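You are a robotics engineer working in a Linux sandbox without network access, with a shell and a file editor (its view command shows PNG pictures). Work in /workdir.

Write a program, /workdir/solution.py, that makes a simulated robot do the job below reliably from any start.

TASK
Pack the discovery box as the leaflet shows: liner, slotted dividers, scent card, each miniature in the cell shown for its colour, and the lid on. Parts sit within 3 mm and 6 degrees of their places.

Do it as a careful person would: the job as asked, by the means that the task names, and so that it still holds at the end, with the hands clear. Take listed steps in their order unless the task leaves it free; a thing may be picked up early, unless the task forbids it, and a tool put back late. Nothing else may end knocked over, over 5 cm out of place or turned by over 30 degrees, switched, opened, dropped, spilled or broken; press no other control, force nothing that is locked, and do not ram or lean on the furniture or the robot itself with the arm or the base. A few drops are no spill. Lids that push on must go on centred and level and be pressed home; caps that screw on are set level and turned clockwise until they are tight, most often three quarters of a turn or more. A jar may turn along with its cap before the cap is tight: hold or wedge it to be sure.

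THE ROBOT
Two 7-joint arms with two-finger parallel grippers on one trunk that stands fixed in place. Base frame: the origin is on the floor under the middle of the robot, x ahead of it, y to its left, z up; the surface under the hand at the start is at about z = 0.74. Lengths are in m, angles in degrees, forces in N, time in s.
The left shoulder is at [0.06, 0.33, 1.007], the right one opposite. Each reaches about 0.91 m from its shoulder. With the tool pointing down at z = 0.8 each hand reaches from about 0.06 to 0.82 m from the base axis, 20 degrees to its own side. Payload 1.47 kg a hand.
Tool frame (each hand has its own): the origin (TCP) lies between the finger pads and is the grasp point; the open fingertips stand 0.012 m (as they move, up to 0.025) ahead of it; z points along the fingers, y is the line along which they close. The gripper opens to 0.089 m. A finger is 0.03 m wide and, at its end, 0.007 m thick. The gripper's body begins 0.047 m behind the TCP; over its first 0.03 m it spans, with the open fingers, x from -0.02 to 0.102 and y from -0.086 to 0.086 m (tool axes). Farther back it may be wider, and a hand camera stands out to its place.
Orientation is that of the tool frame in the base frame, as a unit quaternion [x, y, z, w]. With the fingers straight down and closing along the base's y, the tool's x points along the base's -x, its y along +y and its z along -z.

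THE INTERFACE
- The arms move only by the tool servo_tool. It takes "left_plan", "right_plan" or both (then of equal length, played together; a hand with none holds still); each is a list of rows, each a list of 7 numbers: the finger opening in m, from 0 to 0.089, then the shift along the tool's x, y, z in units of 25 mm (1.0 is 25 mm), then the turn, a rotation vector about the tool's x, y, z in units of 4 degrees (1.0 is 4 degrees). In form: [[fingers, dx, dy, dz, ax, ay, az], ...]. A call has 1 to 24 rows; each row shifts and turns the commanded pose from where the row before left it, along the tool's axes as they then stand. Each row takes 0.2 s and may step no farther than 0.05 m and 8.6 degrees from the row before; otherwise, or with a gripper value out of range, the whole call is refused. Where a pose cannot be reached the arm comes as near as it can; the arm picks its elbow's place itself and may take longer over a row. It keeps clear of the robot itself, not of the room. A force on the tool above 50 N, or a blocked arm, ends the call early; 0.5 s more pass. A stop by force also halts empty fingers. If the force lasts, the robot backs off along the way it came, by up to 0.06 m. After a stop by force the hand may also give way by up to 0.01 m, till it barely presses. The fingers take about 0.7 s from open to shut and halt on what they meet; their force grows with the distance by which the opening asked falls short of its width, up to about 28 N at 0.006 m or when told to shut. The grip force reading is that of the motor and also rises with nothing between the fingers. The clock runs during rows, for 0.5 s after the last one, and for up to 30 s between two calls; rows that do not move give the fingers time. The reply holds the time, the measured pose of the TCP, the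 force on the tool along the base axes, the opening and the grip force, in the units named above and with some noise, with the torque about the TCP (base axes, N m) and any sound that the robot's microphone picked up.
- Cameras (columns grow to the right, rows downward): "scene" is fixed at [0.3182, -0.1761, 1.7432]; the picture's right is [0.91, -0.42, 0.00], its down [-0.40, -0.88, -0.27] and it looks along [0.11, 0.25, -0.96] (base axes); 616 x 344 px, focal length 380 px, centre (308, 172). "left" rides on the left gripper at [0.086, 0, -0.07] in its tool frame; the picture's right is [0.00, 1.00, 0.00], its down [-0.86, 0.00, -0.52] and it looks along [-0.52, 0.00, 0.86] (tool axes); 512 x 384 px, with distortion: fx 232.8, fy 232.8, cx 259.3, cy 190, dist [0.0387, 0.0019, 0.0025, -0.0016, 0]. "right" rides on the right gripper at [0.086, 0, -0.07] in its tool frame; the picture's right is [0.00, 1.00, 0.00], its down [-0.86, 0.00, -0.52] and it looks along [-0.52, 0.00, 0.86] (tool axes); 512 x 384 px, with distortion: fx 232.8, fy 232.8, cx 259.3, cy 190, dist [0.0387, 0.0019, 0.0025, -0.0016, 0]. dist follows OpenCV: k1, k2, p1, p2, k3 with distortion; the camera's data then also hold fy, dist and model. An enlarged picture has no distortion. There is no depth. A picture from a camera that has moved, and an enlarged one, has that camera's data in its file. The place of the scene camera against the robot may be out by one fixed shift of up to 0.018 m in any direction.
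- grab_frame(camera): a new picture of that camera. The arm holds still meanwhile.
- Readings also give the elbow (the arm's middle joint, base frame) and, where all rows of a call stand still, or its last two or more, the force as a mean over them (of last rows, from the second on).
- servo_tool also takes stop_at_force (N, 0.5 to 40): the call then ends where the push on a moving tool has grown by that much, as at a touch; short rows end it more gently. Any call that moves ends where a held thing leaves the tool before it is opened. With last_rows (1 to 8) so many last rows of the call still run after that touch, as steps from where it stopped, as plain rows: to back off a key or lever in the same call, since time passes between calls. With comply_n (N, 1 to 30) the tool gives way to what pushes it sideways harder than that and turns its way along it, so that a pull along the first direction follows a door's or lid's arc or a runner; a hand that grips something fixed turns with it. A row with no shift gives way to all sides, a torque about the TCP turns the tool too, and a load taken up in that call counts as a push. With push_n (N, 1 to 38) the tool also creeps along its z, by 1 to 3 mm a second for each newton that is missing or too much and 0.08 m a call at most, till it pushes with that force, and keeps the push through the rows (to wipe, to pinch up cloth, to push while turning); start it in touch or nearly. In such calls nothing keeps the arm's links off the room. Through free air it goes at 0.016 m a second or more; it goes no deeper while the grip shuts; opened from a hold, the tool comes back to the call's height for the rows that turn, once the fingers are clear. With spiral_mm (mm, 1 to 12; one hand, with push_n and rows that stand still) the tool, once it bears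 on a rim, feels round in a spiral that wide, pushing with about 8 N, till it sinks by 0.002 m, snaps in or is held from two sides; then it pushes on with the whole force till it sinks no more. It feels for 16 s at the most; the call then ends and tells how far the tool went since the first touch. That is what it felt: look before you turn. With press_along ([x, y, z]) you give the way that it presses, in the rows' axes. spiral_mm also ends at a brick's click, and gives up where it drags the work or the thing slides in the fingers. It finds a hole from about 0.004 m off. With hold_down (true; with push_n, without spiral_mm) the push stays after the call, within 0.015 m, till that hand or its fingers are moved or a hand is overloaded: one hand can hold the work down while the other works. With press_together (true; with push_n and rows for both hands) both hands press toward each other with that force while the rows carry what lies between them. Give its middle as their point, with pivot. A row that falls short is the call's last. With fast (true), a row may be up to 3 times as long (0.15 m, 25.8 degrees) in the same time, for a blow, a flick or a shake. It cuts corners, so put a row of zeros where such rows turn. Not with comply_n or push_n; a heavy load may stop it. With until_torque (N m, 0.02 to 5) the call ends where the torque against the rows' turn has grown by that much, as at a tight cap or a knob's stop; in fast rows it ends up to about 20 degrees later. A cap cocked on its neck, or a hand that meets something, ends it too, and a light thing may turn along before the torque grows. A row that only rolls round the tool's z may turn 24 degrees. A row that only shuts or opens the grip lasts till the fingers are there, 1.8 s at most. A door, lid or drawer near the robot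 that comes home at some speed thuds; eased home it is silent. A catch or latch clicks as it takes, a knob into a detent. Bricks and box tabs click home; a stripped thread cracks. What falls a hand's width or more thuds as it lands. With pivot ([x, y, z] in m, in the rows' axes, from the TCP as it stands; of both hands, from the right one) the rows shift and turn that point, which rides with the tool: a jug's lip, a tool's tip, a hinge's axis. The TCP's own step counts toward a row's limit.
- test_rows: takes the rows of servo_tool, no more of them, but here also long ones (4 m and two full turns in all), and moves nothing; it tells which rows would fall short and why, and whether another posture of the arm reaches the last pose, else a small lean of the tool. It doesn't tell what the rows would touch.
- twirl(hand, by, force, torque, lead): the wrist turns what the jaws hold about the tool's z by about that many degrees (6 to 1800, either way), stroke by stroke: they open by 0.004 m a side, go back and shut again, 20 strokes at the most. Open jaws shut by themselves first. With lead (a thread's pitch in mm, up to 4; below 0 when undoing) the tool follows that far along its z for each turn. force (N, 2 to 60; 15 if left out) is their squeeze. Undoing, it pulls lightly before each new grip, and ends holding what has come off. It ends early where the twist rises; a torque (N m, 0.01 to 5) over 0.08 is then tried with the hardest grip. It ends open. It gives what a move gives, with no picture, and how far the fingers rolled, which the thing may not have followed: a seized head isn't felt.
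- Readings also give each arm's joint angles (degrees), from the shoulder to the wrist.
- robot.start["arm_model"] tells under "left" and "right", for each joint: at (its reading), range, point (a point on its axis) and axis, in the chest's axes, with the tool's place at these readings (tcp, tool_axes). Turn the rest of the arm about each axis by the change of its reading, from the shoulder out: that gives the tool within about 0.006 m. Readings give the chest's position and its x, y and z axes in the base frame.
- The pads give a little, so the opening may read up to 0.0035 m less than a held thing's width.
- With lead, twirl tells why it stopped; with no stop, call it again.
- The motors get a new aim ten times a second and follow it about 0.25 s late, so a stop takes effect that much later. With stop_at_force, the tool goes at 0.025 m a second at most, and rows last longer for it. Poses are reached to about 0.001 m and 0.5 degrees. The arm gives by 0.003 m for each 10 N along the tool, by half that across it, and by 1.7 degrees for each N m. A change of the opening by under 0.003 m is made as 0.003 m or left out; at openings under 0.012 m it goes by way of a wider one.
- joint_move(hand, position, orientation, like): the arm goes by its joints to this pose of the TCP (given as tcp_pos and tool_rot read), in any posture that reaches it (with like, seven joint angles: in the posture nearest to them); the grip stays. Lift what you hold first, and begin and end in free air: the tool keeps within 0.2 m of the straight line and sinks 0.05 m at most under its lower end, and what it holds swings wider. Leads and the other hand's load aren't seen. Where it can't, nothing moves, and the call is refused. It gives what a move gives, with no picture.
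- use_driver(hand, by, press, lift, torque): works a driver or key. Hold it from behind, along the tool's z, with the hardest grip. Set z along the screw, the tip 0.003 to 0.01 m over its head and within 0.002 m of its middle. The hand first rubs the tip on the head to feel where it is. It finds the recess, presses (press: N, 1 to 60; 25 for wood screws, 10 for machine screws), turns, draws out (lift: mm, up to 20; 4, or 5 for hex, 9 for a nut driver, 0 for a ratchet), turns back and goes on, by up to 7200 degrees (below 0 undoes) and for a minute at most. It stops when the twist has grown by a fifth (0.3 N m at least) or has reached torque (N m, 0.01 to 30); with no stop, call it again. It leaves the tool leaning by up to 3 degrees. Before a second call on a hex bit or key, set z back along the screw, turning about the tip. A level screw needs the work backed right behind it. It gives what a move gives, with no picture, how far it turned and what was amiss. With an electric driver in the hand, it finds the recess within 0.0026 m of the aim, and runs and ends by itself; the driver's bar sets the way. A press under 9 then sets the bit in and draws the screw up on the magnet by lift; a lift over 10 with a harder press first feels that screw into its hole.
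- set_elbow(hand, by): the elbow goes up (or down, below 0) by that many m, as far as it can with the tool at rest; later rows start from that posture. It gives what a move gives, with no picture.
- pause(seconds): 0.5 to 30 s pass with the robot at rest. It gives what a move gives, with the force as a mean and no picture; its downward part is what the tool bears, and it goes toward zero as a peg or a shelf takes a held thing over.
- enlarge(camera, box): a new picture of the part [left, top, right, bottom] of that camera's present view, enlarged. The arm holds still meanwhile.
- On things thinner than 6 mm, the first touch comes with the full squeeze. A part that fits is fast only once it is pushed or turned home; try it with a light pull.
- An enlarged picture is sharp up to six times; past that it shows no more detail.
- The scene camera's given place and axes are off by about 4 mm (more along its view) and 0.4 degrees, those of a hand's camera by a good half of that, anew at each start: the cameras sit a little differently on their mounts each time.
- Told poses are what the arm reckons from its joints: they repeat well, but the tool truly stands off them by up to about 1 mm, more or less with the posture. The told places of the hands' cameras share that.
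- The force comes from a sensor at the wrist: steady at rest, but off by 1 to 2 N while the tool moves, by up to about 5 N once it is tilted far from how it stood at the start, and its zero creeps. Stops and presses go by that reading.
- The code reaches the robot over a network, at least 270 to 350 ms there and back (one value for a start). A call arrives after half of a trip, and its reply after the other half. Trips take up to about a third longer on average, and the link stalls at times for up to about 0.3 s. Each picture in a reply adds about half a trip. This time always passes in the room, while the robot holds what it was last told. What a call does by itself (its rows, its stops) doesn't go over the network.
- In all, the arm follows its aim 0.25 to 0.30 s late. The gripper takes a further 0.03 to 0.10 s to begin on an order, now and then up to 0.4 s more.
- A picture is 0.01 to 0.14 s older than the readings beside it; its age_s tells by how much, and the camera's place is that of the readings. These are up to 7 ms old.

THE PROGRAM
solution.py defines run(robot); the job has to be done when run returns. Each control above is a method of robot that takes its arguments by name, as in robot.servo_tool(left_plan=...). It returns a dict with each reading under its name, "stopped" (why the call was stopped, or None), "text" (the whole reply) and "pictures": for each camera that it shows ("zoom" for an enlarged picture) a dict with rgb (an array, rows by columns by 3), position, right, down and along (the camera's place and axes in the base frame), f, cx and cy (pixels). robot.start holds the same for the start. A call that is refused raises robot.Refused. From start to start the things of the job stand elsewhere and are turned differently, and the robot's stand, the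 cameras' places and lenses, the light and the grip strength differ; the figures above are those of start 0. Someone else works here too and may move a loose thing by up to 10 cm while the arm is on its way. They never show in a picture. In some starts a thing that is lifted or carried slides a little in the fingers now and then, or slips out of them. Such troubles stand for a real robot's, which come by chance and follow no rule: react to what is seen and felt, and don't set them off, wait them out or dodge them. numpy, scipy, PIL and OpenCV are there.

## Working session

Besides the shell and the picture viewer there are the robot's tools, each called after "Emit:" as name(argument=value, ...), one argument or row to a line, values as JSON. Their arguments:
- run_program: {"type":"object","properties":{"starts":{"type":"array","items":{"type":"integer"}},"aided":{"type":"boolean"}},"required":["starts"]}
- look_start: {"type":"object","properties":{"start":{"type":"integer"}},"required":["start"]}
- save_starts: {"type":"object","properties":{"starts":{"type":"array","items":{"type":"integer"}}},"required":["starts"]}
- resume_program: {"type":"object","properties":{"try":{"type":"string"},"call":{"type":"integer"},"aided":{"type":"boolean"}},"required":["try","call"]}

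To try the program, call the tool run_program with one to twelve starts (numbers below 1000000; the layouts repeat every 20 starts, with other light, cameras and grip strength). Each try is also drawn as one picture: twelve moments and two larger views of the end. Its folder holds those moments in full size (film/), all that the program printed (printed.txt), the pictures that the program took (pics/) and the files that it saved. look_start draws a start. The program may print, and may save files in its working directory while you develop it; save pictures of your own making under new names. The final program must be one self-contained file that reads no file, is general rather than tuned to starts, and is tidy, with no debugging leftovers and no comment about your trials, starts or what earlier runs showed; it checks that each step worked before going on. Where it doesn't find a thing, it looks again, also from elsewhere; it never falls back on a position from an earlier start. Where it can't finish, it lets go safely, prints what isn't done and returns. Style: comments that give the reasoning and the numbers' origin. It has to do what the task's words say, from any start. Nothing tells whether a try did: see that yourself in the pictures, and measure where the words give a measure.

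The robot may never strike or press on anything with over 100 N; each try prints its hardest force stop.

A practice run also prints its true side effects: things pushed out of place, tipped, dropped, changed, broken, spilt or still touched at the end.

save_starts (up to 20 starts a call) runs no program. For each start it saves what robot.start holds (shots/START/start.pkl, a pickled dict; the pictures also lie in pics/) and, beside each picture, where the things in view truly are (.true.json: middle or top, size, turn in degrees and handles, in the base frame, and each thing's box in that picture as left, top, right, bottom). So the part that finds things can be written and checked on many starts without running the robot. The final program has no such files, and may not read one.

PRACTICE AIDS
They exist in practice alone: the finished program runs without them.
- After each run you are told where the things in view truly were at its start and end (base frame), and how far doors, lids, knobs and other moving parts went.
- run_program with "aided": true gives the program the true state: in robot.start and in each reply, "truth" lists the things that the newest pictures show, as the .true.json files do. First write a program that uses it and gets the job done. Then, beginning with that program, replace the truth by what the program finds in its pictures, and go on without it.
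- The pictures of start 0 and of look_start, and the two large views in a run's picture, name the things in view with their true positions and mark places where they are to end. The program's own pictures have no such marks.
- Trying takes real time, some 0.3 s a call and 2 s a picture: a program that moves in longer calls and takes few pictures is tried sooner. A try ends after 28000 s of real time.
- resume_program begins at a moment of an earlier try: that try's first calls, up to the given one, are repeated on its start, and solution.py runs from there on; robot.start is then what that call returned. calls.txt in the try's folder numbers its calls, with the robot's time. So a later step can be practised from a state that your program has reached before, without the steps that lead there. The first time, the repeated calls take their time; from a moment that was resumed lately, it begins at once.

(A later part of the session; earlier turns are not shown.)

```bash
cd /workdir && cat src/b_shapes.py | sed -n 1,330p; cat dev.py; cat src/dev_hooks.py; cat ed.py
```

```text
# ---------------------------------------------------------------- the parts of the kit
# Their sizes were measured by fitting these outlines to close-ups from several sides.

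def edge(start, end, inward, channel, sign=1, radius=0.0, step=2.5):
    """Sample points along an edge. `inward` points to the part's side of it, where the picture's
    `channel` is higher (sign 1), lower (-1) or just different (0). With a radius, the line is the
    axis of a rounding, whose outline depends on the view."""
    start, end = np.array(start, float), np.array(end, float)
    count = max(1, round(np.linalg.norm(end - start) / step))
    along = unit(end - start)
    return [(*(start + (end - start) * (i + 0.5) / count), *along, *inward,
             CHANNELS.index(channel), sign, radius) for i in range(count)]


def placed(T, outline, eye):
    """The edges of outline(eye) for something that stands at T."""
    R = T[:3, :3]
    return [(*apply(T, e[:3]), *R @ e[3:6], *R @ e[6:9], *e[9:])
            for e in outline(apply(inverse(T), eye))]


def four_sides(eye, one_side):
    """The edges of one_side(k, eye), which describes side k as if it faced +y, on all sides."""
    return [e for k in range(4)
            for e in placed(upright(yaw=90 * k), lambda local: one_side(k, local), eye)]


def walls(outer, inner, height):
    """Four walls from the outer and inner (x low, x high, y low, y high)."""
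    return [block((outer[0], inner[0]), outer[2:], (0, height)),
            block((inner[1], outer[1]), outer[2:], (0, height)),
            block(outer[:2], (outer[2], inner[2]), (0, height)),
            block(outer[:2], (inner[3], outer[3]), (0, height))]


def square_ring(inner, outer):
    return lambda x, y: (np.maximum(abs(x), abs(y)) >= inner) & (np.maximum(abs(x), abs(y)) < outer)


def round_ring(inner, outer):
    return lambda x, y: (np.hypot(x, y) >= inner) & (np.hypot(x, y) < outer)


def strips(x_from, x_to, y_middles, half_width):
    """Strips along x, on both sides of the y axis."""
    return lambda x, y: ((abs(x) >= x_from) & (abs(x) < x_to)
                         & np.any([abs(y - middle) < half_width for middle in y_middles], 0))


class Shape:
    """A kind of part, with its origin under its middle.

    extent        the block that holds it
    solids        blocks that hide what lies behind them
    outline(eye)  the edges that show from `eye`, for measuring its pose
    pattern       (weight, colours, height, region) terms by which it is spotted on the table
    grips(lean)   tool poses that hold it; the fingers then read `width`"""

    turns = range(0, 90, 4)  # headings at which the pattern is tried
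    guesses = (0, 90)  # further turns that only the outline can tell apart
    symmetry = 2  # in how many headings it looks and fits the same
    spread = (2, 2, 1.2, 1, 1, 2)  # of a spotted pose; it may stand on the edge of the 2 mm mat
    leans = (0,)  # of the fingers that hold it; a lean adds reach
    seating_lean = 0  # up to which it can go straight into its seat
    mouth = 40.0  # how far above home its foot meets the seat: the liner's height
    peek = (0, 0, 0)  # where it hovers, in the tool's axes, while it and its seat are measured
    wide = False  # so wide that it hides its seat when it is right over it
    slotted = 0
    push = 3.0  # N with which it is set home
    loose = 0  # up to what height above home it may be let go, to be pressed home afterwards
    colours = ()  # those that could be taken for another part's
    least_upright = 0.5  # cosine of the tilt up to which it is sought after a fall

    @cached_property
    def marks(self):
        """The pattern as (weight, colour, points), to try it in any attitude."""
        x, y = np.random.default_rng(0).uniform(-80, 80, (2, 3000))
        return [(weight, colour, np.c_[x, y, np.full(len(x), height)][region(x, y)][:40])
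                for weight, colour, height, region in self.pattern]

    @property
    def bulk(self):
        """The blocks that a hand must keep out of."""
        return self.solids

    def span(self, grip):
        """What the fingers read when they hold it by this grip."""
        return self.width

    def beyond(self, grip):
        """How much deeper than the grip the fingers may feel their way."""
        return 0

    def reach_down(self, grip):
        """How far below its top the fingertips are."""
        return self.height - apply(grip, [(x, 0, finger_tip(self.width)) for x in (-15, 15)])[:, 2].min()

    def suits(self, grip):
        """Whether it can be set into its seat by this grip."""
        return True

    def stop_short(self, grip):
        """How far above home the fingers have to let go of it."""
        return 0

    def pinch(self, tips, yaw, lean=0.0):
        """The tool pose that has the middle of the fingertips at `tips`."""
        return tool_down(tips, yaw, lean) @ pose((0, 0, -finger_tip(self.width)))


class Box(Shape):
    half, height, wall, floor = (58.5, 61.4), 30.0, 3.0, 3.5
    extent = block((-58.5, 58.5), (-61.4, 61.4), (0, 30))
    solids = walls((-57.5, 57.5, -60.4, 60.4), (-55.8, 55.8, -58.7, 58.7), 29)
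    pattern = [(0.6, "maroon", 18, square_ring(45, 58)), (0.4, "maroon", 18, square_ring(0, 30)),
               (-0.7, "maroon", 18, square_ring(66, 76)), (-1, "gold", 40, square_ring(0, 20))]

    def outline(self, eye):
        def side(k, eye):
            out, r = self.half[1 - k % 2], 1.0
            top, inner = self.height - r, out - self.wall
            if eye[1] > out:
                return edge((-52, out - r, r), (52, out - r, r), Z, "maroon", radius=r)
            return (edge((-54, out - r, top), (54, out - r, top), -Y - Z, "maroon", radius=r)
                    + edge((-50, inner, self.floor), (50, inner, self.floor), Y, "any", 0, step=5))
        return four_sides(eye, side)


class Liner(Shape):
    """Origin under the middle of the nine cells; the card's pocket is on the +y side."""
    height, inner, groove_end, pitch, width = 40.0, 48.5, 51.5, 33.0, 6.0
    pocket = (54.2, 57.5)
    offset = 2.9  # from the cells' middle to the middle of the outer walls
    extent = block((-54.5, 54.5), (-54.5, 60.3), (0, 40))
    solids = walls((-54.2, 54.2, -54.2, 60), (-48.8, 48.8, -48.8, 48.8), 39.7)
    pattern = [(1.2, "white", 41, square_ring(50, 55)), (-0.7, "white", 41, square_ring(0, 35)),
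               (-0.5, "white", 41, square_ring(62, 70))]
    guesses, symmetry, colours, leans = (0, 90, 180, 270), 1, ["white"], (0, 20, 35)
    mouth, peek, wide, loose = Box.height - Box.floor, (-40, 0, 0), True, 9

    def outline(self, eye):
        top, inner = self.height, self.inner

        def side(k, eye):
            edges = []
            for a, b in ((-46, -20), (-13, 13), (20, 46)):
                edges += edge((a, inner, top), (b, inner, top), Y, "light")
            for x in (-self.pitch / 2, self.pitch / 2):
                edges += edge((x - 1, self.groove_end, top), (x + 1, self.groove_end, top), Y, "light")
                if eye[1] < 0 and abs(eye[0] - x) < -0.6 * eye[1]:
                    for s in (-1, 1):
                        edges += edge((x + 1.4 * s, inner, 5), (x + 1.4 * s, inner, 34), s * X,
                                      "light", step=5)
            if k == 0:
                for y, inward in zip(self.pocket, (-Y, Y)):
                    edges += edge((-46, y, top), (46, y, top), inward, "light")
            return edges
        return four_sides(eye, side)

    def grips(self, lean):
        """By the middle of a plain wall, deep enough to hold it level even if it slides."""
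        return [upright(yaw=wall) @ self.pinch((0, -self.groove_end, self.height - 18), yaw, lean)
                for wall in (-90, 0, 90) for yaw in (0, 180)]

    def suits(self, grip):
        """On less than 4 of the pads, its weight tips it."""
        return self.reach_down(grip) > 9

    def stop_short(self, grip):
        """The outer finger stays 1 over the box's rim."""
        return max(self.reach_down(grip) - (self.height - self.mouth - 1), 0)


CELLS = [(x * Liner.pitch, y * Liner.pitch) for y in (1, 0, -1) for x in (-1, 0, 1)]


class Plate(Shape):
    """A divider or the card, standing on edge along x. A divider is `slotted` from above (1) or
    from below (-1). The fingers reach `depth` down it; their pads begin 5 from the tips."""
    guesses, least_upright = (0,), 0.0

    def __init__(self, length, width, height, depth, colour, channel, slotted=0, peek=(0, 0, 0)):
        self.length, self.width, self.height, self.depth = length, width, height, depth
        self.colour, self.channel, self.slotted, self.peek = colour, channel, slotted, peek
        self.extent = block((-length / 2, length / 2), (-width / 2, width / 2), (0, height))
        self.solids = [self.extent + [[0.3], [-0.3]]]
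        self.colours = ["charcoal" if colour == "black" else colour]
        self.upside_down = pose((0, 0, height), (180, 0, 0))
        self.loose = 28 if slotted else 0  # then a divider is 12 into its grooves

    @cached_property
    def marks(self):
        """Its colour all over its face, and another one 4 beyond its edges."""
        def grid(margin):
            x, z = np.meshgrid(np.linspace(-1, 1, 13) * (self.length / 2 + margin),
                               np.linspace(-margin, self.height + margin, 5))
            return np.dstack([x, 0 * x, z])
        rim = np.vstack([grid(4)[[0, -1]].reshape(-1, 3), grid(4)[:, [0, -1]].reshape(-1, 3)])
        return [(1, *self.colours, grid(-2.5).reshape(-1, 3)), (-0.7, *self.colours, rim)]

    def outline(self, eye):
        low, high = self.extent
        middle = (low + high) / 2
        edges = []
        for axis in range(3):
            i, j = [k for k in range(3) if k != axis]
            for si, sj in itertools.product((0, 1), repeat=2):
                start = middle.copy()
                start[i], start[j] = self.extent[si, i], self.extent[sj, j]
                outward, end = np.sign(start - middle), start.copy()
                facing = ((eye - start) * outward > 0).sum()
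                if axis != 1 and facing == 1:
                    start[axis], end[axis] = low[axis] + 1.5, high[axis] - 1.5
                    edges += edge(start, end, -outward, self.channel, step=1.5)
                elif axis == 1 and facing and abs(eye[1]) < 15:
                    # Seen edge-on, only these short edges tell where it ends, so they count often.
                    start[1], end[1] = -0.1, 0.1
                    look = (self.channel, 1) if facing == 1 else ("any", 0)
                    edges += 12 * edge(start, end, -outward, *look)
        return [e for e in edges if abs(abs(e[0]) - Liner.pitch / 2) > 3.5]

    def grips(self, lean):
        return [self.pinch((0, 0, self.height - self.depth), yaw) for yaw in (0, 180)]

    def top_grips(self):
        """Shallower ones along its upper edge, for where there is less room."""
        return [self.pinch((x, 0, self.height - 12), yaw) for x in (0, -20, 20) for yaw in (0, 180)]

    def fallen_grips(self):
        """By its faces from all round; a divider, which is stiff, also across its long edges near
        one end, with the camera on that side so that it sees the rest."""
        grips = self.grips(0) + self.top_grips()
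        end, top = self.length / 2 - 10, self.height - 9
        places = [(end, top, 45), (end, top, 70), (end, self.height / 2, 90), (end, 9, 110),
                  (end, 9, 135), (end, 9, 160), (20, 10, 180), (0, 10, 180)]
        for (x, z, lean), side, turn in itertools.product(places, (0, 180), (0, 180)):
            grips.append(upright(yaw=side) @ self.pinch((x, 0, z), 0, lean) @ upright(yaw=turn))
        for x, side, face, tilt, lean in itertools.product(
                (38, 22) if self.slotted else (), (0, 180), (-90, 90), (-20, 0, 20), (-25, 0, 25)):
            over = pose((x, 0, self.height / 2), (face + tilt, 0, 0))
            grips.append(upright(yaw=side) @ over @ tool_down((0, 0, 2), 180, lean)
                         @ pose((0, 0, -finger_tip(self.height))))
        return grips

    def span(self, grip):
        return self.width if abs(grip[1, 1]) > 0.7 else self.height

    def beyond(self, grip):
        """Across its edges, the fingers feel on down to what it lies on."""
        return 0 if self.span(grip) == self.width else 4 + self.height / 2 * abs(grip[1, 1])

    def suits(self, grip):
        return grip[2, 2] < -0.95 and abs(grip[0, 3]) < 28

    def stop_short(self, grip):
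        """The fingers that hold a yellow divider do not fit between the black ones."""
        return self.reach_down(grip) if self.slotted < 0 else 0


# A divider stands 26 out of the rack, and the card 18 out of its pocket.
BLACK_DIVIDER = Plate(102, 2, 36, 21, "black", "black", slotted=1)
YELLOW_DIVIDER = Plate(102, 2, 36, 17, "gold", "yellow", slotted=-1)
# It would not show against the white wall that it goes into, so it is measured beside it.
CARD = Plate(85, 1, 58, 17, "white", "light", peek=(0, 20, 0))


class Rack(Shape):
    """A wooden block on a wooden table: it is known by the plates that still stand in it."""
    extent = block((-63, 63), (-78, 78), (0, 22))
    slots = (-60, -30, 0, 30, 60)
    turns, guesses, symmetry = range(0, 360, 4), (0,), 1

    def __init__(self, stock):
        self.stock = stock

    @property
    def plates(self):
        return [(thing.shape, thing.local) for thing in self.stock
                if getattr(thing.carrier, "shape", None) is self]

    @property
    def solids(self):
        return [self.extent] + [plate.extent + T[:3, 3] + [[0.3], [-0.3]] for plate, T in self.plates]

    @property
    def bulk(self):
        return [self.extent]

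    @property
    def pattern(self):
        filled = {T[1, 3]: plate.colour for plate, T in self.plates}
        terms = []
        for y in self.slots:
            colour, height = (filled[y], 35) if y in filled else ("black", 22)
            terms += [(0.4, colour, height, strips(0, 48, [y], 2)),
                      (-0.3, colour, height, strips(58, 66, [y], 4)),
                      (-0.15, colour, height, strips(0, 48, [y - 15, y + 15], 2))]
        return terms

    def outline(self, eye):
        return [e for plate, T in self.plates for e in placed(T, plate.outline, eye)]


class Miniature(Shape):
    """A clear glass block with a coloured core, a label on each side and a round cap."""
    half, middle, height, width, cap_top = 14.5, 18.0, 56.0, 15.2, 7.1
    extent = block((-14.5, 14.5), (-14.5, 14.5), (0, 56))
    solids = [block((-9, 9), (-9, 9), (3, 30)), block((-4.9, 4.9), (-4.9, 4.9), (33, 55.5))]
    bulk = [block((-14.5, 14.5), (-14.5, 14.5), (0, 36)), block((-7.6, 7.6), (-7.6, 7.6), (36, 56))]
    # (0 for its colour or 1 for white, normal, corners) of the cap, the core's ends and sides,
    # and the labels
    faces = [(0, None, np.array([(7.5 * np.cos(a), 7.5 * np.sin(a), z)
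                                 for a in np.arange(8) * np.pi / 4 for z in (38, 56)]))]
    faces += [(0, s * Z, corners_of(block((-11, 11), (-11, 11), (z, z)))) for s, z in ((1, 34), (-1, 4))]
    faces += [(layer, apply(upright(yaw=yaw), Y), apply(upright(yaw=yaw), corners_of(side)))
              for yaw in range(0, 360, 90)
              for layer, side in ((0, block((-11, 11), (12, 12), (4, 33))),
                                  (1, block((-10, 10), (14.7, 14.7), (12.5, 23.5))))]
    lying = pose((-middle, 0, half), (0, 90, 0))  # from the spot under its middle, cap toward +x
    turns, guesses, symmetry = (0,), range(0, 90, 15), 4
    spread = (1.5, 1.5, 1, 2, 2, 5)
    leans, seating_lean = (0, 10, 20, 33, 48), 20  # with more, the fingers do not clear the cells

    def __init__(self, colour):
        self.colour = colour
        self.colours = [colour, "gold"] if colour in ("yellow", "orange") else [colour]
        self.pattern = [(0.5, colour, 54, round_ring(0, 6)), (0.5, colour, 32, round_ring(0, 11)),
                        (-2, colour, 32, round_ring(26, 36))]

    def outline(self, eye):
import json,glob,sys,os,pickle,time
_src=''.join(open(f).read() for f in sorted(glob.glob('src/[a-z]_*.py')))
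exec(compile(_src,'solution','exec'))
def load_pic(png):
    d=json.load(open(png[:-4]+'.json')); d['rgb']=cv2.imread(png)[:,:,::-1].copy(); return d
def truth_of(layout):
    return json.load(open(f'shots/{layout}/pics/000_scene.true.json'))['things']
def hand_solids(pic,gap=88.8):
    # tool pose from the told camera pose
    axes=np.column_stack([pic[k] for k in ('right','down','along')]); C=np.eye(4); C[:3,:3]=axes; C[:3,3]=1000*np.array(pic['position'])
    M=np.eye(4); M[:3,:3]=Rotation.from_matrix(np.array([[0,1,0],[-.857,0,-.515],[-.515,0,.857]]).T).as_matrix(); M[:3,3]=(86,0,-70)
    class A: pass
    a=A(); a.gap=gap; a.pose=C@inverse(M); return Arm.solids(a)
def survey_views(layout):
    fs=sorted(f for f in glob.glob(f'sv/{layout}/*.png') if '/000_' not in f)
    return [View(p,solids=hand_solids(p)) for p in map(load_pic,fs)]
def overlay(view,shape,T,im=None):
    if im is None: im=view.rgb[:,:,::-1].copy()
    e=Edges(view,shape,T,1.5)
    if e.count:
        sc=max(0.5,2*e.pixel)
        off,found=e.nearest(sc)
        for u,o,f in zip(view.project(e.points),off,found):
            cv2.circle(im,tuple((u*16).astype(int).tolist()),12,(0,255,0) if f and abs(o)<0.6*sc else (255,0,255),-1,cv2.LINE_AA,4)
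    return im
def fmt(T): return f'[{T[0,3]:.1f} {T[1,3]:.1f} {T[2,3]:.1f} yaw {yaw_of(T):.1f} tilt {min(tilt_of(T),180-tilt_of(T)):.1f}]'
def fmt6(D): return np.round(np.r_[D[:3,3],turn_of(D)],2).tolist()
def grid(ims,n,out='v/a.png',scale=1):
    h=max(i.shape[0] for i in ims); w=max(i.shape[1] for i in ims)
    ims=[cv2.copyMakeBorder(i,0,h-i.shape[0],0,w-i.shape[1],0) for i in ims]
    while len(ims)%n: ims.append(np.zeros_like(ims[0]))
    im=np.vstack([np.hstack(ims[i:i+n]) for i in range(0,len(ims),n)])
    cv2.imwrite(out,im if scale==1 else cv2.resize(im,None,fx=scale,fy=scale,interpolation=cv2.INTER_AREA))
def load_fit(path):
    d=pickle.load(open(path,'rb')); vs=[]
    for w in d['views']:
        T=w['told']; pic=dict(rgb=cv2.imdecode(w['rgb'],1),f=w['focal'][0],fy=w['focal'][1],cx=w['centre'][0],cy=w['centre'][1],position=T[:3,3]/1000,right=T[:3,0],down=T[:3,1],along=T[:3,2])
        v=View(pic,solids=w['solids'],wood=w.get('wood',180*WOOD)); v.pose=w['pose'].copy(); vs.append(v)
    a=d['attrs']; nm=d['shape']
    if nm=='Plate': sh=CARD if a['length']==85 else BLACK_DIVIDER if a['colour']=='black' else YELLOW_DIVIDER
    elif nm=='Miniature': sh=Miniature(a['colour'])
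    elif nm=='Rack': 
        b=Bench(type('R',(),dict(start=pickle.load(open('shots/0/start.pkl','rb'))))); sh=b.rack.shape
        for t in b.plates[:5-a['n']]: t.carrier=None
    else: sh=globals()[nm]()
    d['views']=vs; d['shape']=sh
    return d
def load_views(ws):
    vs=[]
    for w in ws:
        T=w['told']; pic=dict(rgb=cv2.imdecode(w['rgb'],1),f=w['focal'][0],fy=w['focal'][1],cx=w['centre'][0],cy=w['centre'][1],position=T[:3,3]/1000,right=T[:3,0],down=T[:3,1],along=T[:3,2])
        v=View(pic,solids=w['solids'],wood=w.get('wood',180*WOOD)); v.pose=w['pose'].copy(); vs.append(v)
    return vs
def load_plate(f):
    d=pickle.load(open(f,'rb'))
    p=Packer(type('R',(),dict(start=pickle.load(open('shots/0/start.pkl','rb')))))
    p.table=Thing('table',Shape(),d['table'][0]); p.table.shape.extent=d['table'][1]; p.bare=d['bare']
    by={t.name:t for t in p.things}
    for t in p.things: t.carrier=None; t.local=d['things'][t.name][0] if t.name in d['things'] else None
    for n,(T,c) in d['things'].items():
        if c: by[n].ride_on(by[c])
    p.base=p.liner; d['wide']=load_views(d['wide']); d['close']=load_views(d['close'])
    return p,by[d['name']],d

# ======================= development hooks (not part of the final program)
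import pickle, os, time as _time
_N=[0]; _LOG=[]
def _log(*a):
    with open('log.txt','a') as f: _print(*a,file=f)
_print=print
def print(*a,**k):
    _print(*a,**k); _log('>>',*a)
def overlay(view,shape,T,im=None):
    if im is None: im=view.rgb[:,:,::-1].copy()
    e=Edges(view,shape,T,1.5)
    if e.count:
        sc=max(0.5,2*e.pixel)
        off,found=e.nearest(sc)
        for u,o,f in zip(view.project(e.points),off,found):
            cv2.circle(im,tuple((u*16).astype(int).tolist()),12,(0,255,0) if f and abs(o)<0.6*sc else (255,0,255),-1,cv2.LINE_AA,4)
    return im
def fmt(T): return f'[{T[0,3]:.1f} {T[1,3]:.1f} {T[2,3]:.1f} yaw {yaw_of(T):.1f} tilt {min(tilt_of(T),180-tilt_of(T)):.1f}]' if T is not None else 'None'
def fmt6(D): return np.round(np.r_[D[:3,3],turn_of(D)],2).tolist()
_CALL=[0]; _DEPTH=[0]; _TRUTH=[None]
def _flush(): pass
def _save(kind,r,views,shape,guess,spread,pivot,note=''):
    _N[0]+=1; nm=type(shape).__name__; pv=guess if pivot is None else pivot
    if r.pose is None: return
    _log(f'   {kind}{_N[0]:03d} {nm} m={r.matched:.2f} n={r.count:.0f} {fmt(r.pose)} d={fmt6(inverse(pv)@r.pose@inverse(guess)@pv)} {note}')
    os.makedirs('fits',exist_ok=True)
    if kind=='fallen': nm='Fallen'
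    cv2.imwrite(f'fits/{_N[0]:03d}_{nm}.jpg',np.hstack([overlay(v,shape,r.pose) for v in views[-3:]]),[1,88])
    attrs={k:v for k,v in vars(shape).items() if k in('length','colour')}; attrs['n']=len(getattr(shape,'plates',[]))
    pickle.dump(dict(views=[dict(rgb=cv2.imencode('.jpg',v.rgb,[1,97,cv2.IMWRITE_JPEG_SAMPLING_FACTOR,cv2.IMWRITE_JPEG_SAMPLING_FACTOR_444])[1],focal=v.focal,centre=v.centre,told=v.told,pose=v.pose,solids=v.solids,wood=v.wood) for v in views],shape=type(shape).__name__,attrs=attrs,guess=guess,spread=spread,pivot=pivot,result=r.pose,matched=r.matched,truth=_TRUTH[0]),open(f'fits/{_N[0]:03d}_{nm}.pkl','wb'))
def _outer(f,after):
    def g(*a,**k):
        _DEPTH[0]+=1
        try: r=f(*a,**k)
        finally: _DEPTH[0]-=1
        if not _DEPTH[0]: after(r,*a,**k)
        return r
    return g
def _tr(shape):
    return [f"TRUE {t['centre']} yaw {t['yaw']} tilt {t['tilt']}" for t in (_TRUTH[0] or []) if t['name']==getattr(shape,'colour','')+' miniature']
fit=_outer(fit,lambda r,views,shape,guess,spread,pivot=None,thorough=True:_save('fit',r,views,shape,guess,spread,pivot))
fit_turned=_outer(fit_turned,lambda r,views,shape,guesses,spread,pivot=None:_save('fit',r,views,shape,min(guesses,key=lambda g:difference(g,r.pose)[1]),spread,pivot))
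fit_fallen=_outer(fit_fallen,lambda r,views,shape,point:_save('fallen',r,views,shape,pose(point),None,None,f'mid {apply(r.pose,(0,0,28)).round(0)} axis {r.pose[:3,2].round(2)} {_tr(shape)}'))
fit_mount=_outer(fit_mount,lambda r,views,shape,guess:_log(f'   mount {len(views)}',(fmt6(r[0])[:3],fmt(r[1])) if r else None))
def _loose(r,space,shape,seeds):
    _save('loose',r,space.views,shape,r.pose,None,None,f'merit {r.merit:.2f} mid {apply(r.pose,shape.extent.mean(0)).round(0)} slots {slots_show(space.views,shape,r.pose) if shape.slotted else 0:.2f}')
fit_loose=_outer(fit_loose,_loose)
_feel=Arm.feel_to
def feel_to(self,goal,force,step):
    f0=self.force; q0=np.array(self.reading[self.side+'_torque']); z0=self.aim[2,3]; r=_feel(self,goal,force,step)
    _log(f'   feel {self.side[0]} {z0:.0f}>{goal[2,3]:.0f} short={r:.1f} err={np.round(self.pose[:3,3]-goal[:3,3],1).tolist()} dF={np.round(self.force-f0,1).tolist()} dQ={np.round((np.array(self.reading[self.side+'_torque'])-q0)@self.pose[:3,:3],2).tolist()} gap={self.gap:.1f} c{_CALL[0]}')
    return r
Arm.feel_to=feel_to
_spot=TableMap.spot
def spot(self,shape,allowed,turns):
    _flush(); T,s=_spot(self,shape,allowed,turns); _log(f'   spot {type(shape).__name__} {getattr(shape,"colour","")} {s:.2f} {fmt(T)}'); return T,s
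TableMap.spot=spot
def _trace(name):
    f=getattr(Packer,name)
    def g(self,*a,**k):
        _flush()
        _log(name,*[x.name if isinstance(x,Thing) else x.side if isinstance(x,Arm) else '' for x in a],f'c{_CALL[0]}',*[f'j={[round(j) for j in x.joints]} {fmt(x.pose)}' for x in a if isinstance(x,Arm)])
        try: return f(self,*a,**k)
        finally: _flush()
    setattr(Packer,name,g)
for _n in _TRACE if '_TRACE' in globals() else ('overview','locate','locate_miniature','locate_fallen','examine_fallen','hand_over','examine','calibrate','read_leaflet','pick','set_down','put_aside','pack','press','line_up','check_cells','pack_level','rescue_card','shove','scoop','clear_away'):
    if hasattr(Packer,_n): _trace(_n)
_plan=Packer.plan
def plan(self,thing,seat):
    t=_time.process_time(); a,g,p=_plan(self,thing,seat)
    _log(f'   plan {a.side} span {thing.shape.span(g)} tool {fmt(thing.pose@g)} effort {self.effort(a,thing,thing.pose,g):.1f} place {fmt(p)} {_time.process_time()-t:.0f}s'); return a,g,p
Packer.plan=plan
_blobs=Packer.blobs
def blobs(self,*a):
    r=_blobs(self,*a); _log('   blobs',np.round(r[:4]).tolist()); return r
Packer.blobs=blobs
class _Spy:
    def __init__(s,r): s._r=r; s.start=r.start; s.Refused=r.Refused
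    def __getattr__(s,n):
        f=getattr(s._r,n)
        def g(**k):
            r=f(**k); _CALL[0]+=1
            if r.get('truth'): _TRUTH[0]=r['truth']
            if r.get('stopped') and 'as much as was asked' not in r['stopped']: _log(f'   STOP c{_CALL[0]}',r['stopped'][:200],r['left_tcp_pos'],r['right_tcp_pos'],r['left_finger_gap'],r['right_finger_gap'])
            if n=='joint_move': _log('   joint_move',r[k['hand']+'_joint angles'],r[k['hand']+'_tcp_pos'],f'c{_CALL[0]}')
            for l in r.get('text','').split('\n'):
                if 'sound' in l or 'heard' in l or 'microphone' in l: _log(f'   SOUND c{_CALL[0]}',l[:120])
            return r
        return g
_run=run
def run(robot):
    t0=_time.time()
    try: _run(_Spy(robot))
    except Exception:
        import traceback; print(traceback.format_exc()[-900:])
    finally: _flush(); _log(f'real {_time.time()-t0:.0f}s cpu {_time.process_time():.0f}s')


_cap=cap_shows
def cap_shows(views,colour,T):
    r=_cap(views,colour,T)
    if r>0.25: _log(f'   cap {colour} {r:.2f}')
    return r

_route=Packer.route
def route(self,things,most):
    t=_time.process_time(); r=_route(self,things,most)
    _log(f'   route {most} edge {self.table.corners()[:,0].min():.1f} card {self.card.middle.round(1)}',[(STROKES.index(st),len(ps)*5-5,ps[-1][:2,3].round().tolist(),round(yaw_of(ps[-1]))) for st,ps in r] if r else None,f'{_time.process_time()-t:.0f}s'); return r
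Packer.route=route
_hs=heading_shows
def heading_shows(views,T):
    r=_hs(views,T); _log(f'   heading {r:.2f}'); return r
V='src/c_vision.py'; S='src/b_shapes.py'; J='src/e_job.py'; A='src/d_arm.py'; G='src/a_geom.py'; H='src/dev_hooks.py'
def sub(f,a,b):
    s=open(f).read(); assert s.count(a)==1,(f,a[:60],s.count(a)); open(f,'w').write(s.replace(a,b))
def between(f,a,b,new):
    s=open(f).read(); assert s.count(a)==1,(f,a,s.count(a)); i=s.index(a); j=len(s) if b is None else s.index(b,i+1); open(f,'w').write(s[:i]+new+s[j:])
```

```bash
cd /workdir && cat src/d_arm.py; ls runs | tail -30; df -h /workdir | tail -1
```

```text
# ---------------------------------------------------------------- the arms

OPEN = 88.8
CARRY = TABLE + 165  # the TCP's height in transit: a held part clears all on the table by 25
REST_JOINTS = [-15, -40, 0, 136, 0, 84, -15]  # elbow up, hand down, all rolls near their middle


def hand_blocks(gap):
    """The gripper's body, its camera and its fingers in the tool frame, each with the numbers of
    points that stand for it."""
    inner, tip = gap / 2, finger_tip(gap)
    blocks = [(block((-35, 35), (-65, 65), (-160, -45)), (2, 6, 7)),
              (block((60, 112), (-22, 22), (-100, -63)), (3, 3, 2))]
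    for s in (-1, 1):
        blocks += [(block((-15, 15), (s * inner, s * (inner + 7.5)), (tip - 30, tip)), (6, 2, 6)),
                   (block((-8, 8), (s * inner, s * (inner + 14)), (tip - 30, tip - 6)), (3, 2, 4))]
    return blocks


@cache
def hand_points(gap):
    return np.array([point for solid, counts in hand_blocks(gap)
                     for point in itertools.product(*map(np.linspace, *solid, counts))])


def hands_fit(A, gap_a, B, gap_b):
    """Whether two hands at these poses stay 8 clear of each other."""
    points = apply(inverse(A) @ B, hand_points(gap_b))
    return all(np.maximum(low - points, points - high).max(1).min() > 8
               for (low, high), _ in hand_blocks(gap_a))


class Arm:
    def __init__(self, robot, side):
        self.robot, self.side, self.reading = robot, side, robot.start
        self.aim = self.pose  # the controller's commanded pose, from which rows count
        self.opening = OPEN
        self.load, self.load_width = None, 0.0
        self.mishaps = []  # tool poses that it did not get to
        self.lens = View(robot.start["pictures"][side])
        self.wood = self.lens.wood
        self.lens_distortion = robot.start["pictures"][side].get("dist", np.zeros(5))
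        self.mount = inverse(self.pose) @ self.lens.told
        self.mount_error = np.eye(4)
        model = robot.start["arm_model"][side]
        joints = 1000 * np.array(model["point"])
        self.shoulder = joints[0] + 1000 * np.array(robot.start["chest position"])
        self.stretch = np.linalg.norm(joints[3] - joints[0]) + np.linalg.norm(joints[4] - joints[3])
        roll_axis, to_tcp = np.array(model["axis"][6]), 1000 * np.array(model["tcp"]) - joints[4]
        self.hand_length = abs(to_tcp @ roll_axis)
        self.wrist_offset = np.linalg.norm(np.cross(to_tcp, roll_axis))
        self.mirror = 1 if side == "left" else -1
        self.rest = tool_down((330, 400 * self.mirror, TABLE + 320), 180)

    # --- readings

    @property
    def pose(self):
        T = pose(1000 * np.array(self.reading[self.side + "_tcp_pos"]))
        T[:3, :3] = Rotation.from_quat(self.reading[self.side + "_tool_rot"]).as_matrix()
        return T

    @property
    def gap(self):
        return 1000 * self.reading[self.side + "_finger_gap"]

    @property
    def joints(self):
        return self.reading[self.side + "_joint angles"]

    @property
    def force(self):
        return np.array(self.reading[self.side + "_contact_force"])

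    def solids(self):
        """Pads, ribs and links of the fingers and the gripper's body, each 1 oversize."""
        inner, tip = self.gap / 2 - 0.5, finger_tip(self.gap) + 1
        blocks = [block((-32, 32), (-70, 70), (-160, -40))]
        for s in (-1, 1):
            blocks += [block((-16, 16), (s * inner, s * (inner + 8.5)), (-20, tip)),
                       block((-9, 9), (s * inner, s * (inner + 15)), (-20, tip - 5)),
                       block((-15, 15), (s * inner, s * (inner + 55)), (-47, tip - 40))]
        return [(self.pose, b) for b in blocks]

    # --- what the arm can reach

    def bearing(self, T):
        return np.degrees(np.arctan2(T[1, 3] - self.shoulder[1], T[0, 3] - self.shoulder[0]))

    def slack(self, T):
        """How far the arm is from fully stretched with the tool at T, or from folding up against
        itself or the trunk; the latter bounds are those that test_rows gives."""
        wrist = T[:3, 3] - self.hand_length * T[:3, 2] - self.shoulder
        ahead = wrist @ T[:3, 2]
        aside = np.linalg.norm(wrist - ahead * T[:3, 2])
        return min(self.stretch - np.hypot(ahead, aside - self.wrist_offset),
                   np.hypot(*wrist[:2]) - 190 + 0.45 * min(wrist[2], 0), wrist[0] - 110, T[0, 3] - 210)

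    def roll(self, T):
        """The last joint's angle at T with the elbow up: zero with the camera facing outward."""
        return self.mirror * wrap(yaw_of(T) - self.bearing(T) - 180)

    # --- moving

    def play(self, poses, opening=None, **options):
        """Run through the poses. Returns why the robot stopped early, or None."""
        self.opening = self.opening if opening is None else min(opening, OPEN)
        for first in range(0, len(poses), 24):
            rows, before = [], self.aim
            for T in poses[first:first + 24]:
                step = inverse(before) @ T
                rows.append([float(v) for v in (self.opening / 1000, *step[:3, 3] / 25,
                                                *turn_of(step) / 4)])
                before = T
            self.reading = self.robot.servo_tool(**{self.side + "_plan": rows}, **options)
            self.aim = before
            if self.reading["stopped"]:
                self.aim = self.pose
            self.check_load()
            if self.reading["stopped"]:
                return self.reading["stopped"]
        return None

    def check_load(self):
        """A load that is lost between two calls shows only in the fingers having shut."""
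        if self.load and (self.gap < max(self.load_width - 8, 0.5)
                          or "left the tool" in (self.reading["stopped"] or "")):
            thing = self.load
            self.let_go(None)
            thing.pose = upright(*thing.pose[:2, 3], TABLE, yaw_of(thing.pose))  # to be sought there
            raise Trouble(f"the {thing.name} slipped out of the fingers")

    def take(self, thing, local):
        thing.carrier, thing.local, self.load, self.load_width = self, local, thing, self.gap

    def let_go(self, carrier):
        self.load.ride_on(carrier)
        self.load = None

    @property
    def twist(self):
        """The shoulder's and forearm's rolls wind up on servo moves; their limit is 175."""
        if self.joints[5] < 20:  # once the wrist is past straight, it may come back the wrong way
            return 175
        return max(abs(self.joints[0]), abs(self.joints[2]), 1.5 * abs(self.joints[4]))

    def untwist(self):
        """Go to the rest posture by the joints. If there is no way from here, there may be one
        next time."""
        with contextlib.suppress(self.robot.Refused):
            self.reading = self.robot.joint_move(
                hand=self.side, position=list(self.rest[:3, 3] / 1000), like=REST_JOINTS,
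                orientation=list(Rotation.from_matrix(self.rest[:3, :3]).as_quat()))
            self.aim = self.pose
            self.check_load()

    def follow_reading(self, share):
        """Correct the reckoned commanded pose by part of what the arm reports."""
        error = inverse(self.aim) @ self.pose
        self.aim = self.aim @ pose(share * error[:3, 3], share * turn_of(error))

    def settle(self):
        """The arm creeps on by up to 1 after a move has ended; wait for that."""
        self.reading = self.robot.pause(seconds=0.5)
        self.check_load()
        self.follow_reading(0.5)

    def path(self, start, goal, roll, speed):
        """Rows from start to goal that ease in and out, turning the way the last joint allows."""
        swing = wrap(self.bearing(goal) - self.bearing(start))
        turn = min((wrap(yaw_of(goal) - yaw_of(start)) + k for k in (-360, 0, 360)),
                   key=lambda d: abs(roll + self.mirror * (d - swing)) + 0.05 * abs(d))
        turned = upright(yaw=turn) @ start
        lean = turn_of(inverse(turned) @ goal)
        shift = goal[:3, 3] - start[:3, 3]
        # Easing peaks at 1.5 times the mean step; a row may turn 8.6 degrees.
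        count = int(max(np.linalg.norm(shift) / speed, (abs(turn) + np.linalg.norm(lean)) / 5.5)) + 2
        poses = []
        for t in np.arange(1, count + 1) / count:
            t = t * t * (3 - 2 * t)
            T = upright(yaw=t * turn) @ start @ pose(turn=t * lean)
            T[:3, 3] = start[:3, 3] + t * shift
            poses.append(T)
        return poses, roll + self.mirror * (turn - swing)

    def move(self, *goals, opening=None, speed=30.0):
        """Go through free air to each goal in turn."""
        poses, start, roll = [], self.aim, self.joints[6]
        for goal in goals:
            if max(difference(start, goal)) > 0.05 or not poses:
                more, roll = self.path(start, goal, roll, speed)
                poses, start = poses + more, goal
        stopped = self.play(poses, opening)
        off, turned = difference(self.pose, goals[-1])
        if stopped or off > 4 or turned > 2:
            self.aim = self.pose
            raise Short(f"the {self.side} hand did not arrive ({stopped or f'{off:.0f} mm short'})")
        self.follow_reading(0.5)

    def feel_to(self, goal, force, step):
        """A straight move that ends at a touch. The stop comes 0.25 s late, so rows of `step` mm
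        add about 4 N per mm. Returns how far short of the goal the hand ended."""
        start = self.aim
        count = max(1, int(np.ceil(difference(start, goal)[0] / step)))
        whole = inverse(start) @ goal
        poses = [start @ pose(t * whole[:3, 3], t * turn_of(whole))
                 for t in np.arange(1, count + 1) / count]
        stopped = self.play(poses, stop_at_force=force)
        short = (goal[:3, 3] - self.pose[:3, 3]) @ unit(goal[:3, 3] - start[:3, 3])
        return max(short, 0.01) if stopped else 0.0

    def grip(self, opening):
        self.play([self.aim], opening)

    # --- the hand's camera

    def looking_at(self, point, distance, yaw, lean):
        """The tool pose that has `point` a little above the middle of the picture, clear of the
        fingers: the camera looks 31 degrees off their direction, the point lies 27 off."""
        T = tool_down((0, 0, 0), yaw, lean)
        ray = np.array([-np.sin(np.radians(27)), 0, np.cos(np.radians(27))])
        T[:3, 3] = point - apply(T, self.mount[:3, 3] + distance * ray)
        return T

    def picture(self, points=None):
        """A new picture, enlarged as far as it goes while it still holds the points."""
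        height, width = self.lens.rgb.shape[:2]
        if points is not None:
            seen = apply(inverse(self.pose @ self.mount @ self.mount_error), points)
            flat = seen[:, :2] / np.maximum(seen[:, 2:], 1)
            radial = 1 + self.lens_distortion[0] * np.minimum(np.sum(flat ** 2, 1, keepdims=True), 2)
            pixels = np.clip(flat * radial * self.lens.focal + self.lens.centre, 0, (width, height))
            low, high = pixels.min(0), pixels.max(0)
            half = np.array([width, height]) / 2 * max(*(high - low) / (width, height), 1 / 6)
            middle = np.clip((low + high) / 2, half, (width, height) - half)
            if half[0] < 0.43 * width:
                box = [int(round(v)) for v in (*(middle - half), *(middle + half))]
                reply = self.robot.enlarge(camera=self.side, box=box)
                return View(reply["pictures"]["zoom"], self.mount_error, self.solids(), self.wood)
        picture = self.robot.grab_frame(camera=self.side)["pictures"][self.side]
        wood = wood_in(picture["rgb"])
        self.wood = self.wood if wood is None else wood
        return View(picture, self.mount_error, self.solids(), self.wood)


038_start715
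039_start715
040_start715
041_start800
041_start802
041_start803
041_start804
041_start805
041_start806
041_start808
041_start809
041_start813
041_start814
041_start815
041_start819
042_start805
043_start805
044_start805
045_start815
045_start900
045_start901
045_start902
045_start903
045_start904
045_start906
045_start907
045_start910
045_start911
045_start912
045_start917
/dev/vda        252G  5.7G   76G   8% /
```

```bash
cd /workdir && sed -n 1,60p runs/045_start910/log.txt | cut -c1-200; echo ...; grep -n "fit31[0-9]\|fit32[0-9]\|fit33" runs/045_start910/log.txt | cut -c1-200; cat th.py
```

```text
overview  c4
   spot Leaflet  0.91 [816.0 -64.0 740.0 yaw -90.0 tilt 0.0]
   spot Lid  0.83 [494.0 -344.0 740.0 yaw 64.0 tilt 0.0]
   spot Box  0.94 [514.0 -82.0 740.0 yaw 84.0 tilt 0.0]
   spot Rack  0.86 [468.0 126.0 740.0 yaw -76.0 tilt 0.0]
   spot Liner  0.88 [644.0 150.0 740.0 yaw 8.0 tilt 0.0]
   spot Miniature red 0.76 [668.0 -256.0 740.0 yaw -0.0 tilt 0.0]
   spot Miniature orange 0.92 [824.0 -414.0 740.0 yaw -0.0 tilt 0.0]
   spot Miniature yellow 0.55 [658.0 -32.0 740.0 yaw -0.0 tilt 0.0]
   spot Miniature green 0.88 [414.0 -216.0 740.0 yaw -0.0 tilt 0.0]
   spot Miniature teal 0.75 [494.0 -216.0 740.0 yaw -0.0 tilt 0.0]
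   spot Miniature blue 0.94 [770.0 -138.0 740.0 yaw -0.0 tilt 0.0]
   spot Miniature purple 0.96 [642.0 -484.0 740.0 yaw -0.0 tilt 0.0]
   spot Miniature pink 0.87 [706.0 -148.0 740.0 yaw -0.0 tilt 0.0]
   spot Miniature white 0.93 [774.0 -330.0 740.0 yaw -0.0 tilt 0.0]
read_leaflet c17
calibrate right c19 j=[4, 22, 17, 126, -152, 47, 159] [661.7 -165.8 883.4 yaw -179.9 tilt 74.9]
locate lid  c19
   spot Lid  0.99 [492.5 -347.5 740.0 yaw 66.0 tilt 0.0]
   fit001 Lid m=1.00 n=256 [491.0 -346.3 736.2 yaw 155.9 tilt 0.4] d=[1.83, -0.5, -4.77, 0.11, 0.35, -0.09] 
   mount 5 ([1.09, -0.63, -5.87], '[494.6 -347.2 740.7 yaw 155.9 tilt 0.0]')
calibrate left c34 j=[11, -42, -18, 136, -12, 85, -1] [330.2 400.4 1059.4 yaw 180.0 tilt 0.4]
locate liner  c34
   joint_move [-13.7, -39.7, -0.4, 135.7, -0.5, 83.8, -14.1] [0.3302, -0.4001, 1.0605] c36
   spot Liner  0.75 [648.5 148.5 740.0 yaw 6.0 tilt 0.0]
   fit002 Liner m=1.00 n=226 [644.7 151.2 737.3 yaw -83.5 tilt 0.1] d=[-3.04, -3.51, -3.69, 0.06, -0.09, 0.53] 
   mount 5 ([0.81, 1.13, -2.71], '[644.1 150.1 740.7 yaw -83.5 tilt 0.0]')
locate box  c48
   spot Box  0.96 [506.5 -87.5 740.0 yaw 84.0 tilt 0.0]
   fit003 Box m=0.73 n=231 [507.2 -91.5 735.8 yaw 85.0 tilt 1.2] d=[-3.89, -1.14, -5.2, -1.15, 0.16, 0.99] 
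pack_level liner  c50
pack liner  c50
locate liner  c50
   spot Liner  0.98 [644.6 148.6 740.0 yaw -83.5 tilt 0.0]
   fit004 Liner m=1.00 n=214 [644.8 149.5 742.3 yaw -83.5 tilt 0.2] d=[-0.85, 0.32, 1.29, 0.12, -0.18, -0.05] 
   plan left span 6.0 tool [593.5 143.8 788.8 yaw -83.5 tilt 0.2] effort 0.7 place None 0s
pick left liner  c52 j=[-131, -44, 134, 75, 32, 74, -58] [661.3 126.2 912.6 yaw 119.9 tilt 0.0]
   feel l 834>789 short=0.0 err=[-0.1, -0.4, -0.5] dF=[0.1, -0.1, -0.3] dQ=[0.02, 0.01, -0.0] gap=14.9 c55
   feel l 789>809 short=0.0 err=[-0.2, -1.0, -0.2] dF=[0.1, 0.1, -0.7] dQ=[0.05, -0.01, 0.01] gap=6.0 c57
line_up left  c57 j=[-108, -55, 112, 101, 57, 66, 82] [593.3 142.8 808.6 yaw -83.5 tilt 0.5]
   fit005 Box m=0.71 n=219 [510.1 -89.4 736.7 yaw 84.9 tilt 0.6] d=[2.3, -2.73, 0.87, 0.53, 0.05, -0.12] 
   fit006 Liner m=1.00 n=34 [512.1 -52.9 812.4 yaw 85.2 tilt 1.2] d=[0.4, 0.23, 0.15, 0.03, -0.23, 0.0] 
   feel l 823>807 short=13.3 err=[0.8, 0.3, 13.2] dF=[0.2, -0.5, 1.5] dQ=[-0.06, -0.09, 0.0] gap=6.0 c65
   feel l 821>831 short=0.0 err=[-0.7, -0.4, -0.3] dF=[-0.2, 0.5, -1.5] dQ=[0.05, 0.09, 0.01] gap=6.0 c66
line_up left  c66 j=[-117, -50, 145, 74, 29, 64, -70] [563.9 -93.2 830.3 yaw 84.8 tilt 0.6]
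   fit007 Box m=0.64 n=221 [509.8 -89.2 736.7 yaw 84.8 tilt 0.6] d=[0.21, 0.32, -0.03, 0.06, -0.24, -0.09] 
   fit008 Liner m=0.94 n=34 [516.3 -48.8 812.3 yaw 84.5 tilt 1.9] d=[-2.41, -0.18, -1.11, -0.07, 1.22, 0.19] 
   feel l 829>813 short=7.8 err=[0.4, 0.1, 7.8] dF=[0.0, 0.0, 1.9] dQ=[-0.1, 0.11, -0.01] gap=6.0 c73
   feel l 821>831 short=0.0 err=[-0.7, 0.1, -0.6] dF=[0.0, -0.1, -2.1] dQ=[0.09, -0.12, 0.01] gap=6.0 c74
line_up left  c74 j=[-117, -51, 144, 72, 29, 66, -69] [562.8 -95.8 830.5 yaw 85.0 tilt 1.2]
   fit009 Box m=0.65 n=219 [509.7 -89.2 736.7 yaw 84.9 tilt 0.5] d=[-0.05, 0.17, 0.06, 0.06, 0.11, 0.11] 
   fit010 Liner m=0.86 n=36 [515.6 -48.9 812.6 yaw 84.9 tilt 0.8] d=[-0.37, 0.21, -0.2, 0.04, 0.19, -0.05] 
   fit011 Liner m=0.66 n=76 [515.3 -48.6 813.4 yaw 85.0 tilt 1.0] d=[-0.37, 0.37, -0.9, -0.08, -0.42, -0.18] 
   fit012 Liner m=1.00 n=60 [515.2 -51.7 820.7 yaw 85.0 tilt 1.4] d=[2.85, 0.15, -8.29, -0.05, -0.91, -0.16] 
   feel l 823>807 short=9.1 err=[-0.3, -0.1, 9.1] dF=[0.1, 0.1, 1.2] dQ=[-0.16, -0.01, -0.01] gap=6.0 c83
   feel l 816>826 short=0.0 err=[0.6, -0.1, 0.3] dF=[0.0, -0.1, -1.3] dQ=[0.12, -0.0, 0.02] gap=6.0 c84
line_up left  c84 j=[-116, -51, 143, 74, 31, 64, -70] [563.9 -91.7 826.2 yaw 85.1 tilt 0.8]
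   fit013 Box m=0.67 n=203 [509.8 -89.4 736.7 yaw 84.9 tilt 0.5] d=[-0.11, -0.16, -0.07, 0.04, -0.12, 0.01] 
   fit014 Liner m=1.00 n=34 [517.6 -48.9 812.4 yaw 84.5 tilt 1.1] d=[-0.95, -0.13, -0.45, -0.02, 0.56, -0.0] 
   fit015 Liner m=0.99 n=61 [517.4 -49.4 814.4 yaw 84.6 tilt 0.7] d=[-0.35, -0.08, -2.27, -0.21, 0.12, -0.11] 
...
779:   fit310 Miniature m=0.84 n=70 [467.5 -80.8 810.2 yaw -14.7 tilt 2.0] d=[0.0, 0.23, -0.09, -0.22, 0.22, 3.84] 
780:   fit311 Miniature m=0.94 n=70 [467.5 -80.6 810.5 yaw -15.6 tilt 1.9] d=[0.23, 0.24, -0.31, -0.21, 0.05, 4.77] 
784:   fit312 Liner m=0.99 n=144 [500.5 -86.5 746.8 yaw 168.7 tilt 1.5] d=[0.21, 0.01, 0.13, 0.01, 0.04, 0.15] 
788:   fit313 Miniature m=0.99 n=100 [643.4 -489.2 741.3 yaw 47.7 tilt 0.2] d=[2.28, -1.84, 0.27, 0.17, 0.16, 2.74] 
794:   fit314 Liner m=0.94 n=132 [500.0 -86.3 747.1 yaw 168.7 tilt 1.5] d=[0.52, -0.08, 0.29, 0.04, -0.01, 0.05] 
795:   fit315 Miniature m=0.98 n=83 [540.2 -60.3 813.1 yaw 78.5 tilt 1.4] d=[0.18, 0.17, 0.21, 0.01, 0.0, -0.17] 
799:   fit316 Liner m=0.93 n=74 [504.1 -87.5 746.6 yaw 168.6 tilt 1.0] d=[-4.18, 0.44, -0.63, -0.06, -0.55, -0.16] 
803:   fit317 Miniature m=0.88 n=93 [706.8 -150.8 741.3 yaw 71.1 tilt 4.2] d=[2.13, 2.34, 0.33, 4.2, 0.62, -3.86] 
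809:   fit318 Liner m=0.74 n=148 [506.8 -87.6 746.9 yaw 168.6 tilt 1.0] d=[-2.7, -0.45, 0.3, 0.07, 0.09, -0.01] 
810:   fit319 Miniature m=0.98 n=83 [512.1 -55.0 812.9 yaw 82.2 tilt 1.3] d=[-0.03, -0.11, -0.73, 0.11, 0.48, -3.94] 
815:   fit320 Liner m=0.78 n=151 [512.1 -88.7 747.2 yaw 168.5 tilt 0.9] d=[-5.41, 0.02, 0.21, -0.01, -0.08, -0.06] 
816:   fit321 Miniature m=0.98 n=85 [512.8 -56.3 811.7 yaw 79.1 tilt 1.1] d=[0.02, 0.12, -0.31, -0.01, 0.16, -0.28] 
825:   fit322 Miniature m=0.98 n=121 [482.0 -211.4 741.2 yaw 30.6 tilt 0.5] d=[-0.42, 0.3, 0.18, 0.22, 0.47, 0.56] 
831:   fit323 Liner m=0.76 n=148 [512.7 -88.6 747.1 yaw 168.5 tilt 1.2] d=[-0.61, -0.25, -0.1, -0.13, 0.24, 0.05] 
832:   fit324 Miniature m=0.96 n=81 [518.0 -56.3 812.0 yaw -10.4 tilt 1.0] d=[-0.17, 0.06, -0.05, 0.06, 0.14, -0.83] 
841:   fit325 Miniature m=0.98 n=123 [481.7 -212.5 741.3 yaw 29.1 tilt 0.5] d=[-1.2, -0.5, 0.31, 0.2, 0.43, -0.91] 
847:   fit326 Liner m=0.77 n=146 [512.9 -88.5 747.5 yaw 168.5 tilt 1.3] d=[-0.18, -0.12, 0.34, -0.04, 0.08, -0.05] 
848:   fit327 Miniature m=0.98 n=81 [519.3 -56.1 812.7 yaw -11.1 tilt 1.4] d=[0.0, 0.12, -0.17, 0.01, 0.2, 0.0] 
857:   fit328 Miniature m=0.97 n=121 [483.0 -212.2 741.4 yaw 40.8 tilt 0.6] d=[-0.14, -0.9, 0.44, 0.26, 0.52, -4.22] 
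863:   fit329 Liner m=0.78 n=145 [513.2 -88.6 747.3 yaw 168.5 tilt 1.5] d=[-0.29, 0.0, -0.2, -0.14, 0.13, 0.03] 
864:   fit330 Miniature m=0.96 n=82 [520.1 -56.5 812.1 yaw -10.4 tilt 1.5] d=[0.05, 0.08, 0.29, 0.07, 0.04, -0.98] 
873:   fit331 Miniature m=0.98 n=121 [481.7 -212.8 741.1 yaw 29.2 tilt 0.4] d=[-1.32, -0.74, 0.09, -0.07, 0.4, -0.82] 
879:   fit332 Liner m=0.77 n=145 [513.1 -88.4 747.4 yaw 168.6 tilt 1.5] d=[0.11, -0.12, 0.1, -0.03, 0.05, 0.03] 
880:   fit333 Miniature m=0.96 n=83 [519.6 -56.7 811.1 yaw -10.8 tilt 1.6] d=[-0.25, 0.18, -0.11, 0.05, 0.11, -0.71] 
889:   fit334 Miniature m=0.98 n=121 [482.9 -211.8 741.0 yaw 33.7 tilt 0.8] d=[-1.54, 0.52, -0.01, 0.55, 0.54, 3.67] 
895:   fit335 Liner m=0.77 n=145 [513.3 -88.2 747.5 yaw 168.6 tilt 1.6] d=[-0.13, -0.22, 0.15, -0.01, 0.05, 0.02] 
896:   fit336 Miniature m=0.98 n=82 [519.6 -56.1 811.6 yaw -10.8 tilt 2.2] d=[-0.26, 0.24, -0.34, 0.02, 0.23, -0.41] 
901:   fit337 Liner m=0.78 n=144 [513.7 -88.3 747.4 yaw 168.4 tilt 1.6] d=[-0.37, -0.02, -0.11, -0.13, -0.02, -0.21] 
902:   fit338 Miniature m=0.98 n=86 [519.3 -56.9 811.4 yaw -11.6 tilt 1.8] d=[0.07, -0.01, 0.07, -0.01, 0.11, 0.19] 
907:   fit339 Liner m=0.80 n=148 [509.3 -87.4 747.5 yaw 168.2 tilt 1.7] d=[4.5, 0.01, 0.13, 0.01, 0.12, -0.15] 
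import re,glob,collections,numpy as np
D=collections.defaultdict(list)
for f in sorted(glob.glob('runs/0[2-9]*/log.txt')):
    if int(f[5:8])<26: continue
    ctx=''
    for l in open(f):
        if not l.startswith(' ') and not l.startswith('>>'): ctx=l.split()[0]; k=0; who=' '.join(l.split()[1:3])
        m=re.match(r'\s+fit(\d+) (\w+) m=([\d.]+) n=(\d+)',l)
        if m:
            D[ctx,m[2],min(k,1)].append((float(m[3]),f[5:-8],m[1])); k+=1
for k,v in sorted(D.items()):
    v.sort(); print(k,len(v),np.percentile([x[0] for x in v],(2,10,50)).round(2),' '.join(f'{a}:{b[:3]}_{b[9:]}/{c}' for a,b,c in v[:4]))
```

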